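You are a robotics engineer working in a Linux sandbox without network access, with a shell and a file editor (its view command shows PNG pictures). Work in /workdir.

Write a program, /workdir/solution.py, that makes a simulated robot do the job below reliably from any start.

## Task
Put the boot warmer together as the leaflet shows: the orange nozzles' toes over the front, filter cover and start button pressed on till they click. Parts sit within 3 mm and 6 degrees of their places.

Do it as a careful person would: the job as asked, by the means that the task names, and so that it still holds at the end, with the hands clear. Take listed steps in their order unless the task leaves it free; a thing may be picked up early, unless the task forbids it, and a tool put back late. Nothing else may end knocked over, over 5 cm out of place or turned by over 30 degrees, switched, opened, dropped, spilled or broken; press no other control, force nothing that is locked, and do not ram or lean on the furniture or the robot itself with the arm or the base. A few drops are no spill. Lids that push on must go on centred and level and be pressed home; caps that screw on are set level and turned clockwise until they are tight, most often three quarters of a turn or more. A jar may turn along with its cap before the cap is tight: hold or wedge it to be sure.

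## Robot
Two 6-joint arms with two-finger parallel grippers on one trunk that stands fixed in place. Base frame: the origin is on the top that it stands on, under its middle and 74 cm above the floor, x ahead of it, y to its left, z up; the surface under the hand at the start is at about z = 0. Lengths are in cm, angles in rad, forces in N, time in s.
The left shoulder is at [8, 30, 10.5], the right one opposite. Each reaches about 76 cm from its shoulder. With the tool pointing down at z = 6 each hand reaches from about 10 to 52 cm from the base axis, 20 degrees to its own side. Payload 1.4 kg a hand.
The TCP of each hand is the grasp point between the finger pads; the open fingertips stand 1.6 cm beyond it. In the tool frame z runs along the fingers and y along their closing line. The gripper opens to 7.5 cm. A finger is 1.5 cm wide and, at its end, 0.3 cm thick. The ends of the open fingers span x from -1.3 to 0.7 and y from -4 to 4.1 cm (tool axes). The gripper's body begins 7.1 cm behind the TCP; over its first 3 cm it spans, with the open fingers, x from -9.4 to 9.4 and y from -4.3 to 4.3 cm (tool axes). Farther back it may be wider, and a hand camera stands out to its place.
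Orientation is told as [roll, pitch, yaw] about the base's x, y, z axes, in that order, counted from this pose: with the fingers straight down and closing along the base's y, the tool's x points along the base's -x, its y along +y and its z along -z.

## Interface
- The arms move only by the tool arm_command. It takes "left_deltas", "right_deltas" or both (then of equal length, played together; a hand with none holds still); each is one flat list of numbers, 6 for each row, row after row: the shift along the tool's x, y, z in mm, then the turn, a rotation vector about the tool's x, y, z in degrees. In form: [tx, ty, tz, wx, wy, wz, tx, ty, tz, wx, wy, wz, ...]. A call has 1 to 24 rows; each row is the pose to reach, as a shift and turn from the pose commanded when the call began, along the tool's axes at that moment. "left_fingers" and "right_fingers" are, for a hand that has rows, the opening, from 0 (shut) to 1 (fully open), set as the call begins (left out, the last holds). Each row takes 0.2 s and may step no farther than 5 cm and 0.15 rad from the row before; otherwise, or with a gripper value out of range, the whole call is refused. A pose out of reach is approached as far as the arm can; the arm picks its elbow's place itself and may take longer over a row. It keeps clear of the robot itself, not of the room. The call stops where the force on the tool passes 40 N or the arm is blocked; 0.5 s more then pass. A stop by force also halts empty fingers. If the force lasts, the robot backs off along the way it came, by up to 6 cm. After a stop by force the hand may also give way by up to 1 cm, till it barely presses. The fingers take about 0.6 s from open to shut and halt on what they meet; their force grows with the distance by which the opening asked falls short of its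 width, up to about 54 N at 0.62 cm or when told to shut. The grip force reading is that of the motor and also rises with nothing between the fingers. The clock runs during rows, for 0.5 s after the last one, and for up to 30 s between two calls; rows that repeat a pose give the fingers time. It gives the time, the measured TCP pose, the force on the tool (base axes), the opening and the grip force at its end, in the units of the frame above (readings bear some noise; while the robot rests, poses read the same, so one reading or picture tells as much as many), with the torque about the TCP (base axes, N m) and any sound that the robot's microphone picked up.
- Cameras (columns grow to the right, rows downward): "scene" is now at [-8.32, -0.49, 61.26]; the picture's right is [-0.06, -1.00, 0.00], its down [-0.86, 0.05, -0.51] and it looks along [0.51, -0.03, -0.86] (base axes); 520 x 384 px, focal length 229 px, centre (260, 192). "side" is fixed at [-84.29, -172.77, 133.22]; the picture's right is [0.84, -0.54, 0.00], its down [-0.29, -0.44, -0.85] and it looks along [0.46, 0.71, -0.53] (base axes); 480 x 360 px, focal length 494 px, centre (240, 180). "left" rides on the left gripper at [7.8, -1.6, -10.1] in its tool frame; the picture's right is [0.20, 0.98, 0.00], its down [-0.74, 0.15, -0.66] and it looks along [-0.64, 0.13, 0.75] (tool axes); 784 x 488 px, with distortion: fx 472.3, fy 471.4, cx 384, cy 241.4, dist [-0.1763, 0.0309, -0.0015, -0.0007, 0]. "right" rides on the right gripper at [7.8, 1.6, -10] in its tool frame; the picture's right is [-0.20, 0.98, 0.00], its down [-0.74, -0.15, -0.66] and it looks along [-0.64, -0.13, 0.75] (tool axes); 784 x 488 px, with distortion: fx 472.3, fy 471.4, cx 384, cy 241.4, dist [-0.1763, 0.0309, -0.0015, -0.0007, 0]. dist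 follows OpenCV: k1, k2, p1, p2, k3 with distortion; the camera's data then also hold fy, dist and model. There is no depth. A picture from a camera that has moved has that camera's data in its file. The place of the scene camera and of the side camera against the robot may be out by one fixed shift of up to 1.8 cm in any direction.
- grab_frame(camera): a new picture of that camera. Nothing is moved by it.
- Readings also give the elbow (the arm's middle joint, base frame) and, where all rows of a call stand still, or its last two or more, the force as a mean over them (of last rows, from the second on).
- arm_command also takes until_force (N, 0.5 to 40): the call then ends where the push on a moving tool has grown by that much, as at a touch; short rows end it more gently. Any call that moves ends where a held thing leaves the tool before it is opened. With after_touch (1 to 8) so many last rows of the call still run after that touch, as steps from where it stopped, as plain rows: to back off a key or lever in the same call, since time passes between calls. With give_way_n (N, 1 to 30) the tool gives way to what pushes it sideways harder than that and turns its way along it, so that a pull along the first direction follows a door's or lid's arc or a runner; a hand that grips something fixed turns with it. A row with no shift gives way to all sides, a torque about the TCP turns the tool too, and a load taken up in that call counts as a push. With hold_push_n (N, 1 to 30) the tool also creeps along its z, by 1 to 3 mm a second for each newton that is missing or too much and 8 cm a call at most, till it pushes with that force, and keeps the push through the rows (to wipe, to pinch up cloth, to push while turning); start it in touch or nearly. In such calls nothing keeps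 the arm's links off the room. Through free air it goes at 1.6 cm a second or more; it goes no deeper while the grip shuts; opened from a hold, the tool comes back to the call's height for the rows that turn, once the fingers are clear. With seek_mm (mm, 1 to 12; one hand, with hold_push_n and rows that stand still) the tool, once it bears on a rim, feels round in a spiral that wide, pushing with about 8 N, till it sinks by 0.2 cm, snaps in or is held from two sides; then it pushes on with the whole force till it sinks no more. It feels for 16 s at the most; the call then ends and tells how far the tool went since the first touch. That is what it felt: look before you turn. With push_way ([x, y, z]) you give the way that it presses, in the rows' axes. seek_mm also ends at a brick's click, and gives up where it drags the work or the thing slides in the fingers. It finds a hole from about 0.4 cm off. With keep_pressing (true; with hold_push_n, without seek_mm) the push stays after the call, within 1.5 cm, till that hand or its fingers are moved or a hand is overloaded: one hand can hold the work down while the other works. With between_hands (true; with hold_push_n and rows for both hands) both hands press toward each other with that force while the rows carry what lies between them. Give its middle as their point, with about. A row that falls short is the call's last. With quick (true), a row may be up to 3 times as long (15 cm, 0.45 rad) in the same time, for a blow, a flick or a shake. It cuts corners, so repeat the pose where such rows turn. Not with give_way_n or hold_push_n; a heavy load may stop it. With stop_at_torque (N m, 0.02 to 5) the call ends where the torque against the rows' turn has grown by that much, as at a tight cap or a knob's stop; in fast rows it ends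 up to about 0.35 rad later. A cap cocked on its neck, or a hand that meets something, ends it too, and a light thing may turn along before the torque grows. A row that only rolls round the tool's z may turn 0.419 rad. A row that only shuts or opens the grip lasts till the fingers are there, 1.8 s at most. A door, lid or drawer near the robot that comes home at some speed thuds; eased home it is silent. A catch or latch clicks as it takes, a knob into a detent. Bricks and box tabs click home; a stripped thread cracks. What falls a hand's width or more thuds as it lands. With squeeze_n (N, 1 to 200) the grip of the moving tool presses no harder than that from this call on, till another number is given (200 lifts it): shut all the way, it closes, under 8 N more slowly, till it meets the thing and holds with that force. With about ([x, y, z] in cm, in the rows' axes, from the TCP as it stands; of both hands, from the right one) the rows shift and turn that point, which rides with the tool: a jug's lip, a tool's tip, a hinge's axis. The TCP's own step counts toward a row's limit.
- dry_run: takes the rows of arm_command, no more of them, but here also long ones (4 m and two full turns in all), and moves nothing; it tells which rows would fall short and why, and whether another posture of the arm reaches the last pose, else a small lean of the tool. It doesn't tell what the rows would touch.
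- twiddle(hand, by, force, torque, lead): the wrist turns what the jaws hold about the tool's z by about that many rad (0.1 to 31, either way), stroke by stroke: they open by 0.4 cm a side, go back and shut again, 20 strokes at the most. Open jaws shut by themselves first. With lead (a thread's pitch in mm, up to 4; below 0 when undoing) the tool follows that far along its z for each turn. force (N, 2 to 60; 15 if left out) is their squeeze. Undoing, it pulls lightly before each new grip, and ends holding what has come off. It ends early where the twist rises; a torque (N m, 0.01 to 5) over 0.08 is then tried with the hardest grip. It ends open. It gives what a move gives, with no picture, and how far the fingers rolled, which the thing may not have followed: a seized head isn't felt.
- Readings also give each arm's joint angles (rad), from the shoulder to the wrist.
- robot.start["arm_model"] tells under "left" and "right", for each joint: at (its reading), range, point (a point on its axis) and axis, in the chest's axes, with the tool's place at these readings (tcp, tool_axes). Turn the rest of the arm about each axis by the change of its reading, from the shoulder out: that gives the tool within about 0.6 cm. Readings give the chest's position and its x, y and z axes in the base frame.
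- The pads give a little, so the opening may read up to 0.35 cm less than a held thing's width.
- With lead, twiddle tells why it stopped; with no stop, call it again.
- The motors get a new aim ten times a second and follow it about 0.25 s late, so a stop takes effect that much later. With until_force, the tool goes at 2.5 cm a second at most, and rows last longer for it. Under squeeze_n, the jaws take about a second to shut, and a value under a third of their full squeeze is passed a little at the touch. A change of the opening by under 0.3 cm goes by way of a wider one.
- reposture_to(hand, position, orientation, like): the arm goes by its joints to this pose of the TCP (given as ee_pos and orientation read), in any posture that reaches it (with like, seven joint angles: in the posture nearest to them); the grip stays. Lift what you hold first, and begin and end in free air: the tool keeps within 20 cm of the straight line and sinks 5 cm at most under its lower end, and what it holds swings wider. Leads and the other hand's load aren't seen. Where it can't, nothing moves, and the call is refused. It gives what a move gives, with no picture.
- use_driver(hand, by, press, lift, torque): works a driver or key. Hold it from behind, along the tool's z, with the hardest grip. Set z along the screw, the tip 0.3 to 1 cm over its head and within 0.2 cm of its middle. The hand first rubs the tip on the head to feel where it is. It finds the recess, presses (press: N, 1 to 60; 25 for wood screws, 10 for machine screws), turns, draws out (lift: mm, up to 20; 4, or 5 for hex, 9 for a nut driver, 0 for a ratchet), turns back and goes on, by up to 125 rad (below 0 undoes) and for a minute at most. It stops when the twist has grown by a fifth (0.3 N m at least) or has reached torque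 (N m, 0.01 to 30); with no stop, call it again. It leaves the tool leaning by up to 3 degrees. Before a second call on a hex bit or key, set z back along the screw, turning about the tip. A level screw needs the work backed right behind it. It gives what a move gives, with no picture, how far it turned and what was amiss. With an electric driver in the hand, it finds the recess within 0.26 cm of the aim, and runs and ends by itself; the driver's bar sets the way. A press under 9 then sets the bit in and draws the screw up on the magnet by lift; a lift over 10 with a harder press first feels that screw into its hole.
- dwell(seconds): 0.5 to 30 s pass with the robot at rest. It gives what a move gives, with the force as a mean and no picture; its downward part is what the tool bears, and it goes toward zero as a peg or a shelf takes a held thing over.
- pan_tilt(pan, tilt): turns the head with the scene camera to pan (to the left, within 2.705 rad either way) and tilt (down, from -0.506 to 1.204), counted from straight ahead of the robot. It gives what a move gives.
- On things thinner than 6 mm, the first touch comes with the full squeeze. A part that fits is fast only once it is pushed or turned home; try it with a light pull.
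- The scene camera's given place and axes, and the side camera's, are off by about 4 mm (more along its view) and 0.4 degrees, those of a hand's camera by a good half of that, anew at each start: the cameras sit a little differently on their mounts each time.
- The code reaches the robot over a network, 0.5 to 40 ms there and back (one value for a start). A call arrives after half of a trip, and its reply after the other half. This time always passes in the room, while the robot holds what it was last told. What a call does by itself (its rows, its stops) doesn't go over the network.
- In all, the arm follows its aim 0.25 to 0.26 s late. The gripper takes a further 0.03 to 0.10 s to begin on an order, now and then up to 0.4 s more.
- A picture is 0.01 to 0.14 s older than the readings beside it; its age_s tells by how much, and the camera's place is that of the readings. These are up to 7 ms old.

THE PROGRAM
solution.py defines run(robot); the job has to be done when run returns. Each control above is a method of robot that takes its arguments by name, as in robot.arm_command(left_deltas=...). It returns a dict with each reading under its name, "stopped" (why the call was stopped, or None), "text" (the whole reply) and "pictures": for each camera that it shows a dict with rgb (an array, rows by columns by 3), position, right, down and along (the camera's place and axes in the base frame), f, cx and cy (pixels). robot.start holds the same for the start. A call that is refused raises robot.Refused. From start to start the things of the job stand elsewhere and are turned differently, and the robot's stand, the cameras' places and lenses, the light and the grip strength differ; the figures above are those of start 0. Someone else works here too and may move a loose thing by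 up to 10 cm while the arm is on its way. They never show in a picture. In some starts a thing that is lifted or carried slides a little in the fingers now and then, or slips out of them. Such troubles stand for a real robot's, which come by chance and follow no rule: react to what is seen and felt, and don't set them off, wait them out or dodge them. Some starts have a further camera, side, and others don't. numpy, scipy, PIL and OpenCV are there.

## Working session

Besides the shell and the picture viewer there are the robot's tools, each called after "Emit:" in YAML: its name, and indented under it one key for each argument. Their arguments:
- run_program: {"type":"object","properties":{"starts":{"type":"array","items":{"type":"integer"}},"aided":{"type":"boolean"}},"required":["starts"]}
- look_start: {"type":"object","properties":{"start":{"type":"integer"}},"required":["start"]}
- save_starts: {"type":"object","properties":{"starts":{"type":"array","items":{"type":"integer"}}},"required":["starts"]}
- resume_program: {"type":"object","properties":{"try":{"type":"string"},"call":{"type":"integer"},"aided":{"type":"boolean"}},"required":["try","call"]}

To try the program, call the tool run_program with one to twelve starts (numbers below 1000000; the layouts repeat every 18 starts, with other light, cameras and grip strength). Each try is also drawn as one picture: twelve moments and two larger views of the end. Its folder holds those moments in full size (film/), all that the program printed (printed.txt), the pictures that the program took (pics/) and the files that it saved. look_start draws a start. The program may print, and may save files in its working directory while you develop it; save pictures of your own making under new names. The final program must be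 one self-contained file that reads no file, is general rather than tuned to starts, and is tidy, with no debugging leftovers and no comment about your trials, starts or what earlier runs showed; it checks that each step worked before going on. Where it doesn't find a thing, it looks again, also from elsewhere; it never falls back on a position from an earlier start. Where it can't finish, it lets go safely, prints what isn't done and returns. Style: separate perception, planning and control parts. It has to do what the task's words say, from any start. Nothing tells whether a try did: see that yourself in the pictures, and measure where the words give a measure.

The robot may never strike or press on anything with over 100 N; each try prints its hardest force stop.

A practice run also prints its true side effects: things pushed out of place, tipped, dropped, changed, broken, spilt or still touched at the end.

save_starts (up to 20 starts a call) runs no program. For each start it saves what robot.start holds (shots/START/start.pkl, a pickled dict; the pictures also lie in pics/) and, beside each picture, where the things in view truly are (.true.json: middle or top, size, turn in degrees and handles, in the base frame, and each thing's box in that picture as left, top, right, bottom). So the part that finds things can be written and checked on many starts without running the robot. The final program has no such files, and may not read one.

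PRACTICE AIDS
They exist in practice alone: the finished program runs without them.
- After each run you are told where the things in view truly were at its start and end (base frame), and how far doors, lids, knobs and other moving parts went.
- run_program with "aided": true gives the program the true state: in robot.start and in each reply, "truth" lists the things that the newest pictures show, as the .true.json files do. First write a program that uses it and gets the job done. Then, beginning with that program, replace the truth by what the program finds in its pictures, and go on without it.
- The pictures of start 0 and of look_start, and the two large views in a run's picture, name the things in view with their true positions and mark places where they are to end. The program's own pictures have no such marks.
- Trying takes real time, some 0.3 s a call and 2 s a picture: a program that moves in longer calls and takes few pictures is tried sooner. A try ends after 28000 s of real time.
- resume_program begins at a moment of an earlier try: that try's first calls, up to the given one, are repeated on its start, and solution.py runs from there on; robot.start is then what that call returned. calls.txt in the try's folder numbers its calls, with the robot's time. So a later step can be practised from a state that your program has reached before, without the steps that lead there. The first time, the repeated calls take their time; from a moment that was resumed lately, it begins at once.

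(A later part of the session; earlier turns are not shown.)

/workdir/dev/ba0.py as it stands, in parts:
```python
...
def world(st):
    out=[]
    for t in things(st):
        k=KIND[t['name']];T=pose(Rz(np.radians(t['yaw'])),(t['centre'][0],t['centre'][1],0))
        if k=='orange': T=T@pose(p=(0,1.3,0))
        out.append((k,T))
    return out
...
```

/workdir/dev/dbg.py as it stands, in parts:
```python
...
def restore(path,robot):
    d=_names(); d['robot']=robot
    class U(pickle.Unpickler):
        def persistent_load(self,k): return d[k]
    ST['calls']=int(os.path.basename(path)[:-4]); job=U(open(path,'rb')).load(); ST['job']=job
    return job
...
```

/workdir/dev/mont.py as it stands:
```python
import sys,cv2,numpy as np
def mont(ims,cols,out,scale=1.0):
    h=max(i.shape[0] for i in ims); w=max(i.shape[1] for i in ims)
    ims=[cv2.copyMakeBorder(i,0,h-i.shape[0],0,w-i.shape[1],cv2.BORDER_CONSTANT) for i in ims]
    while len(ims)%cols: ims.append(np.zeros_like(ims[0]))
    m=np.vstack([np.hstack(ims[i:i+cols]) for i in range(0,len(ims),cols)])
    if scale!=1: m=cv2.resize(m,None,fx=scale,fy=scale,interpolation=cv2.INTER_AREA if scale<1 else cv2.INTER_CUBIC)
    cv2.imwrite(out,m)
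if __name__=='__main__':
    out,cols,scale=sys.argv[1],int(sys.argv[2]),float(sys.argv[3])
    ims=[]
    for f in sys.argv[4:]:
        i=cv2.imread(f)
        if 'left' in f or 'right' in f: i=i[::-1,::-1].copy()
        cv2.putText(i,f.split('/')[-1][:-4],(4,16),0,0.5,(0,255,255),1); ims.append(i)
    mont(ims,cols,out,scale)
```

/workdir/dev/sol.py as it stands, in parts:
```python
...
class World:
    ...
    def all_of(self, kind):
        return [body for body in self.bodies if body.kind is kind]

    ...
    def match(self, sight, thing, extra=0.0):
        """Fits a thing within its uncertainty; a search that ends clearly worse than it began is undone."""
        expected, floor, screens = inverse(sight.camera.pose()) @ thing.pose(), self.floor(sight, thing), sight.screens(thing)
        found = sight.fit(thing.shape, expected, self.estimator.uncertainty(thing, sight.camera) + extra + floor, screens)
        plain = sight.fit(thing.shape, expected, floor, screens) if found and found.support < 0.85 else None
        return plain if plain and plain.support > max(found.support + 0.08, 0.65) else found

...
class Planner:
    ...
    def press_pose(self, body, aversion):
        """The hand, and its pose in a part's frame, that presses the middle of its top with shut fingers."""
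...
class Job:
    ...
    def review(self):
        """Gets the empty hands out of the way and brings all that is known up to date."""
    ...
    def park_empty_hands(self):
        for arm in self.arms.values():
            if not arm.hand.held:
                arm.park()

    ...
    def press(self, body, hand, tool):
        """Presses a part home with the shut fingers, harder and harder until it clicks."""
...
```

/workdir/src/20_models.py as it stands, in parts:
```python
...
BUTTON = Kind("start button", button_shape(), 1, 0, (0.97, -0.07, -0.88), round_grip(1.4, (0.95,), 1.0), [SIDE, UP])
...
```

```bash
cd /workdir && for s in 211 222 223 226; do echo == $s; grep -n -B7 -A2 SETBACK runs/034_start$s/log.txt | cut -c1-260; done
```

```text
== 211
45-#40 88 l n2 [35.09 -4.17  9.28] lag [-0.01 -0.03 -0.53] [ 0.4  0.7 -0.1] F [ 1 -1 -1] o5.54 g34   
46-#41 89 l n2 [35.12 -4.21  9.57] lag [ 0.    0.04 -0.57] [ 0.4  0.4 -0.1] F [ 1  0 -1] o5.54 g35   
47-#42 90 l n5 [35.07 -4.24  8.87] lag [-0.04  0.08 -0.16] [ 0.4  0.3 -0. ] F [1 0 0] o5.54 g35   
48-#43 92 l n3 [35.05 -4.27  8.45] lag [-0.1   0.1  -0.16] [ 0.3  0.2 -0. ] F [ 1 -1  0] o5.54 g35   
49-#44 93 l n6 [35.15 -4.23  6.86] lag [-0.07  0.15 -0.2 ] [0.4 0.3 0.1] F [ 5 -7  4] o5.54 g35   
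50-#45 LOOK 12 left base:0.76/0.4 [ALIAS pan 0.87/0.5>0.86/0.4] pan:0.87/0.5 grey:0.89/0.1 air:0.95/0.2 | err base[ 0.06 -0.04 -0.12]t0/0.1 pan[ 0.05 -0.01 -0.07]t1/0.2
51-#46 95 l n3 [35.08 -4.3   6.95] lag [-0.1   0.12 -0.21] [0.4 0.3 0.1] F [ 1 -2  0] o6.64 g0 {'fingers': 0.89}  
52:SETBACK the left arm cannot reach that far
53-CHECKPOINT 46
54-#47 98 l n8 [35.01 -3.56 11.96] lag [-0.11 -0.06 -0.1 ] [ 0.1 -0.   0.1] F [-2  2 -1] o6.64 g0   
== 222
58-#50 95 r n5 [ 32.23 -16.79   5.76] lag [ 0.14 -0.04  0.12] [ 0.  -0.1 -0.3] F [0 0 1] o5.41 g0   
59-#51 LOOK 16 right base:1.00/0.0 orang:0.95/0.8 grey:1.00/0.1 teal:0.97/0.2 air:0.81/1.0 black:0.99/0.8 | err base[ 0.08  0.02 -0.13]t0/0.1
60-  pick moved 0.48 aside 0.02 back 0.0
61-#52 96 r n3 [ 32.6  -16.49   3.54] lag [0.14 0.03 0.17] [-0.1 -0.1  0.2] F [ 1 -1  2] o5.41 g0   
62-#53 98 r n3 [ 32.5  -16.47   3.4 ] lag [0.04 0.04 0.03] [-0.  -0.  -0.2] F [1 0 1] o3.06 g39 {'n': 40, 'fingers': 0.0}  
63-#54 100 r n4 [ 32.51 -16.47   6.52] lag [ 0.05  0.04 -0.35] [-0.2  0.3 -0.1] F [ 2  1 -1] o3.06 g39   
64-#55 LOOK 17 right base:1.00/0.0 orang:0.97/0.8 grey:0.97/0.5 air:0.54/0.6 grey:1.00/0.1 black:0.98/1.0 grey:0.90/0.7 | err base[ 0.07  0.02 -0.13]t0/0.1 air[-0.02 -0.03 -0.18]t1/0.3 LOST:air
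65:SETBACK the air filter has not come up with the fingers
66-CHECKPOINT 55
67-#56 101 r n3 [ 32.52 -16.46   6.52] lag [ 0.06  0.03 -0.34] [-0.2  0.3 -0.2] F [ 0  1 -1] o3.06 g39 {'n': 40, 'fingers': 0.0}  
== 223
146-#127 205 r n5 [ 37.91 -36.36   4.66] lag [0.05 0.16 0.24] [ 0.1 -0.2  0. ] F [1 1 1] o7.47 g0   
147-#128 LOOK 42 right cover:0.92/1.0 | err base[ 0.07 -0.02 -0.12]t0/0.1
148-  pick moved 0.13 aside 0.17 back 0.0
149-#129 207 r n4 [ 37.7  -37.82   2.34] lag [0.01 0.19 0.25] [ 0.1 -0.5  0.2] F [0 0 1] o7.47 g0   
150-#130 209 r n3 [ 37.64 -37.86   2.15] lag [-0.05  0.15  0.06] [ 0.2 -0.1  0.1] F [0 1 0] o5.22 g34 {'n': 40, 'fingers': 0.0}  
151-#131 210 r n4 [ 37.6  -38.05   5.31] lag [-0.09 -0.05 -0.28] [ 0.2  0.2 -0.1] F [ 0  0 -2] o5.22 g34   
152-#132 LOOK 43 right cover:0.54/0.8 | err base[ 0.07 -0.02 -0.12]t0/0.1 cover[ 0.08 -0.11 -0.25]t0/0.4 LOST:cover
153:SETBACK the filter cover has not come up with the fingers
154-CHECKPOINT 132
155-#133 212 r n3 [ 37.61 -38.06   5.3 ] lag [-0.08 -0.05 -0.28] [0.2 0.1 0. ] F [-1  1 -2] o5.22 g34 {'n': 40, 'fingers': 0.0}  
--
564-#476 757 l n5 [18.89 34.47  7.98] lag [-0.04 -0.06  0.15] [-0.1  0.2  0.2] F [0 1 1] o5.73 g0   
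565-#477 LOOK 156 left base:0.97/0.0 orang:0.92/1.0 cover:0.76/0.1 | err base[-0.02  0.06 -0.11]t0/0.0
566-  pick moved 0.11 aside 0.23 back 0.0
567-#478 759 l n4 [18.81 34.53  6.12] lag [0. 0. 0.] [0. 0. 0.] F [0 0 2] o5.73 g0   
568-#479 760 l n2 [18.81 34.52  6.12] lag [0. 0. 0.] [0. 0. 0.] F [-1  0  2] o5.73 g0   
569-#480 760 l n2 [18.8  34.52  6.12] lag [0. 0. 0.] [0. 0. 0.] F [ 0 -1  1] o5.73 g0   
570-#481 761 l n2 [18.8  34.52  6.12] lag [0. 0. 0.] [0. 0. 0.] F [0 0 2] o5.73 g0   
571:SETBACK the left arm was held up
572-CHECKPOINT 481
573-#482 767 l n19 [34.59 43.54 35.86] lag [-0.17  0.12 -0.69] [-0.3  0.6 -0. ] F [ 3 -1  4] o5.73 g0   
== 226
255-#218 388 l n17 [ 7.95 46.46 12.54] lag [0.14 0.15 0.13] [ 0.4 -0.2 -0.3] F [1 0 1] o6.24 g0 {'fingers': 0.83}  
256-#219 LOOK 74 left grey:0.75/0.9 black:0.92/0.5 | err base[ 0.2   0.12 -0.11]t0/0.0
257-  pick moved 0.05 aside 0.43 back 2.5
258-#220 390 l n5 [ 7.8  47.39  8.54] lag [0.12 0.01 0.05] [ 0.2  0.  -0.1] F [0 0 1] o6.24 g0   
259-#221 LOOK 75 left grey:0.78/1.0 black:1.00/0.2 | err base[ 0.2   0.11 -0.11]t0/0.0
260-  pick moved 0.09 aside 0.18 back 0.0
261-#222 392 l n4 [ 7.68 47.6   7.83] lag [0. 0. 0.] [0. 0. 0.] F [2 0 2] o6.24 g0   
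262:SETBACK the left arm was held up
263-CHECKPOINT 222
264-#223 394 l n9 [ 7.73 46.7  13.45] lag [ 0.06  0.1  -0.21] [ 0.  -0.1 -0. ] F [ 0 -1 -3] o6.24 g0   
```

```bash
cd /workdir && python3 dev/mont.py v/m.png 2 0.8 runs/034_start223/ov/043.jpg runs/034_start222/ov/017.jpg && sed -n '155,175p' runs/034_start223/log.txt | cut -c1-230; cat dev/dbg.py | sed -n '1,200p' | grep -n "def " 
```

```text
#133 212 r n3 [ 37.61 -38.06   5.3 ] lag [-0.08 -0.05 -0.28] [0.2 0.1 0. ] F [-1  1 -2] o5.22 g34 {'n': 40, 'fingers': 0.0}  
#134 LOOK 44 scene base:0.79/0.9 pan:0.88/0.9 grey:0.79/1.0 grey:0.84/1.0 grey:0.78/1.0 grey:0.85/1.0 cover:0.80/0.7? orang:0.99/0.8 orang:0.97/1.0 teal:0.97/1.0 black:0.89/1.0 black:0.86/1.0 teal:0.99/1.0 air:1.00/0.7 cedar:0.93/
TRANSFER filter cover right at [ 37.6 -38.    2.9] -> table [ 37.5 -33.    0. ] lean 0 tilt 30 wide 7.5 cost 6.0 real 332s
#135 216 r n15 [ 37.3  -33.15   5.58] lag [-0.23 -0.15 -0.27] [-0.1  0.7 -0.5] F [ 2  0 -1] o5.22 g35   
#136 LOOK 45 right cover:0.85/0.9? teal:0.99/0.3 black:0.96/1.0 | err base[ 0.08  0.01 -0.12]t0/0.1 cover[ 0.14 -0.   -0.04]t1/0.7
#137 219 r n6 [ 37.63 -32.84   3.46] lag [-0.05 -0.01  0.06] [ 0.   0.3 -0.2] F [-1  0  1] o5.22 g34   
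#138 220 r n3 [ 37.47 -32.96   2.48] lag [-0.04  0.03  0.17] [ 0.2  0.  -0.1] F [-6  1  0] o5.22 g34   
#139 221 r n2 [ 37.57 -32.93   2.13] lag [0.07 0.1  0.37] [ 0.2 -0.2  0.1] F [1 0 4] o5.22 g35   
#140 222 r n3 [ 37.47 -32.94   1.83] lag [-0.04  0.08  0.07] [0.3 0.3 0.1] F [0 0 1] o6.54 g0 {'fingers': 0.88}  
#141 224 r n7 [ 34.16 -33.13   7.15] lag [-0.12 -0.1  -0.25] [-0.   0.4 -0.1] F [ 0  0 -1] o6.54 g0   
#142 LOOK 46 right orang:0.98/0.2 cover:0.91/1.0 teal:0.98/0.8 black:0.98/0.9 | err base[ 0.08  0.02 -0.12]t0/0.1
CHECKPOINT 142
#143 228 r n12 [ 33.46 -43.27  39.37] lag [-0.05  0.22 -0.18] [0.  0.4 0.2] F [0 0 1] o6.54 g0   
#144 228 r n0 [ 33.47 -43.37  39.44] lag [-0.04  0.13 -0.11] [-0.   0.2  0. ] F [0 0 0] o6.54 g0   
#145 LOOK 47 scene base:0.79/0.9 pan:0.88/0.9 grey:0.80/1.0 grey:0.84/1.0 grey:0.78/1.0 grey:0.85/1.0 cover:0.92/1.0 orang:0.99/0.8 orang:0.95/1.0 teal:0.97/1.0 black:0.89/1.0 black:0.87/1.0 teal:0.99/1.0 air:1.00/0.7 cedar:0.94/0
FOUND cover[ 37.6 -32.9   1.9]t0 MISSING []
TRANSFER filter cover right at [ 37.6 -32.9  -0. ] -> slot [31.1 12.6  5.3] lean 0 tilt 50 wide 7.5 cost 1.2 real 356s
#146 233 r n13 [ 32.47 -33.01   6.59] lag [-0.11 -0.09  0.11] [ 0.   0.2 -0.4] F [ 1 -1  0] o7.44 g0 {'fingers': 1.0}  
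#147 LOOK 48 right orang:0.86/0.3 cover:0.86/0.9 teal:0.87/0.4 black:0.95/0.9 | err base[ 0.08  0.03 -0.12]t0/0.1
  pick moved 0.07 aside 0.22 back 2.5
#148 235 r n5 [ 35.62 -32.7    4.04] lag [-0.15  0.07  0.18] [-0.1  0.1 -0. ] F [-1  0  1] o7.44 g0   
6:def log(*a):
9:def start(job): ST['job']=job
10:def candidate(kind,level,match,colour,merit): CAND.append((kind.name,level,match.support,match.shown,colour,merit))
11:def name(b): return b.kind.name.split()[0 if b.kind.name.split()[0] not in('filter','start','drip') else 1][:5] if hasattr(b,'kind') else 'fing'
12:def tracked(sight,body,match,moved=None):
15:def realigned(sight,body,match,other):
17:def found(job):
21:def frame(reply): ST['truth']=reply.get('truth'); ST['calls']+=1; ST['data']=reply['pictures']
22:def tw(T): return np.r_[T[:3,3],np.degrees(Rot.from_matrix(T[:3,:3]).as_rotvec())]
23:def moved(arm,r,n,opt):
30:def transfer(T):
34:def looked(job,sight):
50:def overlay(sight,things=None,scale=2,gamma=0.7):
65:def _names():
69:def checkpoint(job):
72:        def persistent_id(self,o): return ids.get(id(o))
76:def restore(path,robot):
79:        def persistent_load(self,k): return d[k]
82:def experiment(robot,g):
90:def fault(job,stage,transfer):
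```

View /workdir/v/m.png

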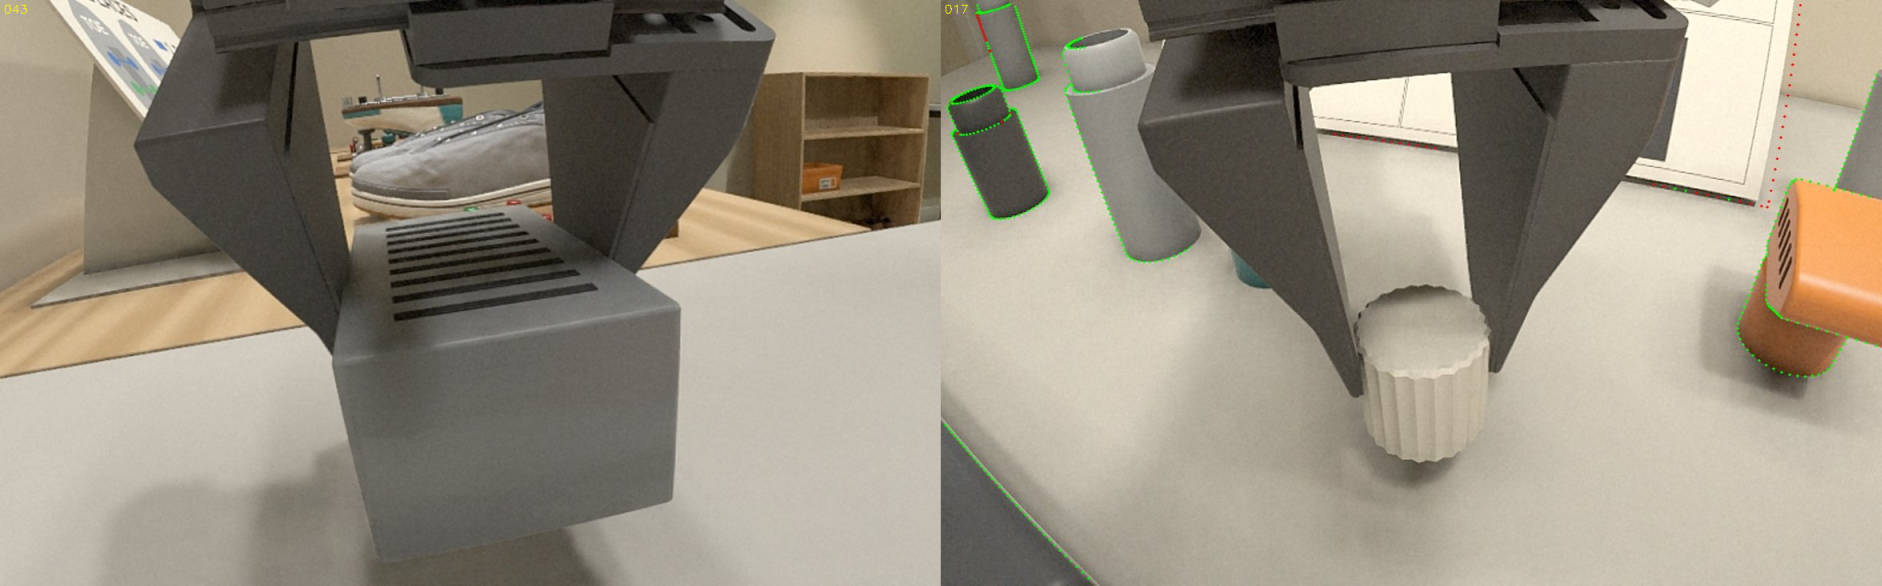

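```bash
cd /workdir && python3 - <<'EOF'
import re,glob,collections,numpy as np
R=collections.defaultdict(list)
for f in sorted(glob.glob('runs/03[24]*/log.txt')+glob.glob('runs/02[56]*/log.txt')):
    held=None
    for line in open(f):
        if line.startswith('TRANSFER'): w=line.split(); cur=(w[2] if w[1] in('filter','start','drip') else w[1])[:5]; hand=w[3]
        m=re.match(r'#\d+ \d+ ([lr]) .* o([\d.]+) g(\d+)',line)
        if m and 'hand' in dir() and m[1]==hand[0]: held=int(m[3])>25
        m=re.match(r'#\d+ LOOK (\d+) (\w+) (.*?)\|',line)
        if m and held and m[2]==hand:
            c=[(float(a),float(b)) for a,b in re.findall(r'(?<!\w)'+cur+r':([\d.]+)/([\d.]+)',m[3])]
            if len(c)==1: R[cur].append((c[0][0],c[0][1],f[5:17],m[1]))
for k,v in R.items():
    s=np.array([x[0] for x in v]); print(k,len(s),np.percentile(s,[0,1,5,25,50]).round(2),[x for x in sorted(v)[:5]])
EOF
```

```text
pan 152 [0.76 0.83 0.85 0.9  0.92] [(0.76, 0.7, '032_start213', '16'), (0.81, 0.7, '032_start213', '17'), (0.84, 0.5, '032_start213', '18'), (0.85, 0.3, '025_start166', '12'), (0.85, 0.3, '034_start220', '12')]
cedar 205 [0.62 0.72 0.79 0.9  0.95] [(0.62, 0.3, '025_start162', '22'), (0.72, 0.7, '025_start167', '23'), (0.72, 0.7, '025_start167', '35'), (0.74, 0.7, '025_start167', '31'), (0.75, 0.7, '025_start167', '27')]
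air 182 [0.54 0.68 0.72 0.8  0.83] [(0.54, 0.6, '034_start222', '17'), (0.68, 0.3, '032_start210', '23'), (0.68, 0.6, '025_start166', '17'), (0.69, 0.6, '025_start166', '30'), (0.7, 0.3, '025_start166', '38')]
cover 166 [0.54 0.79 0.8  0.82 0.84] [(0.54, 0.8, '034_start223', '43'), (0.79, 0.9, '032_start211', '40'), (0.79, 0.9, '034_start222', '46'), (0.8, 0.9, '025_start166', '61'), (0.8, 0.9, '025_start166', '66')]
butto 184 [0.76 0.8  0.87 0.95 0.98] [(0.76, 0.4, '032_start211', '57'), (0.79, 0.4, '032_start219', '62'), (0.8, 0.4, '032_start218', '55'), (0.83, 0.5, '025_start166', '81'), (0.84, 0.3, '034_start211', '55')]
grey 165 [0.68 0.7  0.77 0.81 0.85] [(0.68, 0.5, '032_start216', '92'), (0.69, 0.8, '025_start165', '79'), (0.71, 0.7, '026_start176', '81'), (0.72, 0.8, '026_start172', '72'), (0.75, 0.7, '034_start226', '79')]
teal 155 [0.78 0.79 0.83 0.86 0.89] [(0.78, 0.9, '032_start215', '111'), (0.78, 0.9, '032_start215', '112'), (0.8, 0.9, '026_start176', '105'), (0.82, 0.8, '025_start168', '106'), (0.82, 0.8, '025_start168', '107')]
black 215 [0.5  0.66 0.7  0.78 0.83] [(0.5, 0.8, '025_start163', '124'), (0.64, 0.8, '025_start165', '127'), (0.66, 0.8, '025_start162', '127'), (0.66, 0.8, '026_start177', '132'), (0.68, 0.7, '026_start177', '124')]
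orang 391 [0.64 0.67 0.72 0.78 0.85] [(0.64, 0.9, '032_start213', '157'), (0.64, 0.9, '032_start213', '159'), (0.64, 0.9, '032_start213', '161'), (0.65, 0.9, '025_start164', '154'), (0.67, 0.8, '026_start176', '136')]
```

```bash
cd /workdir && sed -n '65,90p' dev/dbg.py && ls runs/034_start221/ck | tr '\n' ' ' && cat > dev/exp.py <<'EOF'
def experiment(robot):
    job=dbg.restore('/workdir/runs/034_start221/ck/167.pkl',robot)
    job.review()
    b=job.world.all_of(BUTTON)[0]
    def z():
        r=robot.grab_frame(camera='scene'); return [t for t in r['truth'] if 'button' in t['name']]
    print('before',z())
    b.latched=False
    try:
        job.press(b,*job.planner.press_pose(b,job.aversion))
    except Setback as e: print(e)
    job.park_empty_hands()
    print('after',z())
EOF
```

```text
def _names():
    d={k:v for k,v in G.items() if isinstance(v,type) or callable(v) and getattr(v,'__module__','')==G['__name__']}
    for k in G['KINDS']: d['kind:'+k.name]=k; d['shape:'+k.name]=k.shape
    return d
def checkpoint(job):
    ids={id(v):k for k,v in _names().items()}; ids[id(job.robot)]='robot'
    class P(pickle.Pickler):
        def persistent_id(self,o): return ids.get(id(o))
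    os.makedirs('ck',exist_ok=True)
    with open(f"ck/{ST['calls']}.pkl",'wb') as f: P(f).dump(job)
    log('CHECKPOINT',ST['calls'])
def restore(path,robot):
    d=_names(); d['robot']=robot
    class U(pickle.Unpickler):
        def persistent_load(self,k): return d[k]
    ST['calls']=int(os.path.basename(path)[:-4]); job=U(open(path,'rb')).load(); ST['job']=job
    return job
def experiment(robot,g):
    G.update(g)
    if not os.path.exists('/workdir/dev/exp.py'): return False
    e=dict(g); exec(compile(open('/workdir/dev/exp.py').read(),'exp.py','exec'),e); e['experiment'](robot); return True

# ---- fault injection (practice only): dev/faults.json = {"lift": p, "hover": p, "kinds": [...], "most": n}
import json
FAULT=dict(done=set(),rng=None,n=0)
def fault(job,stage,transfer):
103.pkl 131.pkl 142.pkl 167.pkl 192.pkl 215.pkl 239.pkl 262.pkl 285.pkl 308.pkl 331.pkl 353.pkl 372.pkl 397.pkl 4.pkl 416.pkl 444.pkl 48.pkl 74.pkl 
```

Emit:
resume_program:
  try: "034_start221"
  call: 167
  aided: true

```text
start 221: the program ran to its end; ended at 330 s after 22 calls; force stops 0; side effects: none; picture: runs/035_start221/film.png
truly, at the start (base frame, cm): boot warmer base middle [28.0, -20.6, 3.6], turned 7.0 degrees; drip pan middle [37.6, -4.7, 0.8], turned 4.0 degrees; long grey tube middle [44.4, 6.6, 5.2], turned -19.0 degrees; long grey tube middle [15.0, 10.7, 5.2], turned -37.0 degrees; long grey tube middle [17.1, -40.5, 5.2], turned 160.0 degrees; long grey tube middle [32.4, -38.0, 5.2], turned 163.0 degrees; short black tube middle [14.3, -2.7, 3.7], turned 164.0 degrees; orange boot nozzle middle [27.9, 6.8, 3.2], turned -88.0 degrees; teal glove nozzle middle [39.1, 15.3, 3.4], turned -94.0 degrees; short black tube middle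 [44.0, -35.6, 3.7], turned -25.0 degrees; orange boot nozzle middle [38.0, -55.7, 3.2], turned 105.0 degrees; teal glove nozzle middle [40.5, -45.2, 3.4], turned -119.0 degrees; air filter middle [30.0, -50.2, 1.6], turned -65.0 degrees; cedar cartridge middle [57.0, -55.1, 1.6], turned -108.0 degrees; filter cover middle [20.5, -64.4, 1.9], turned -37.0 degrees; start button middle [30.4, 15.3, 0.9], turned -21.0 degrees
truly, at the end (base frame, cm): boot warmer base middle [28.0, -20.6, 3.6], turned 7.0 degrees; drip pan middle [27.6, -16.5, 5.8], turned 7.0 degrees; long grey tube middle [44.4, 6.6, 5.2], turned -19.0 degrees; long grey tube middle [15.0, 10.7, 5.2], turned -37.0 degrees; long grey tube middle [17.1, -40.5, 5.2], turned 160.0 degrees; long grey tube middle [32.4, -38.0, 5.2], turned 163.0 degrees; short black tube middle [14.3, -2.7, 3.7], turned 164.0 degrees; orange boot nozzle middle [27.9, 6.8, 3.2], turned -88.0 degrees; teal glove nozzle middle [39.1, 15.3, 3.4], turned -94.0 degrees; short black tube middle [44.0, -35.6, 3.7], turned -25.0 degrees; orange boot nozzle middle [38.0, -55.7, 3.2], turned 105.0 degrees; teal glove nozzle middle [40.5, -45.2, 3.4], turned -119.0 degrees; air filter middle [19.5, -26.5, 6.6], turned -23.0 degrees; cedar cartridge middle [24.0, -25.9, 6.6], turned -85.0 degrees; filter cover middle [21.6, -26.2, 6.9], turned 7.0 degrees; start button middle [38.1, -24.5, 6.0], turned -73.0 degrees
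before [{'name': 'start button', 'centre': [38.1, -24.5, 6.0], 'size': [2.8, 2.8, 1.7], 'yaw': -73.0, 'tilt': 0, 'foot_top_z': [5.1, 6.8]}]
the start button has not clicked
after [{'name': 'start button', 'centre': [38.1, -24.5, 6.0], 'size': [2.8, 2.8, 1.7], 'yaw': -73.0, 'tilt': 0, 'foot_top_z': [5.1, 6.8]}]
```

```bash
cd /workdir && rm dev/exp.py
```

```text
(no output)
```

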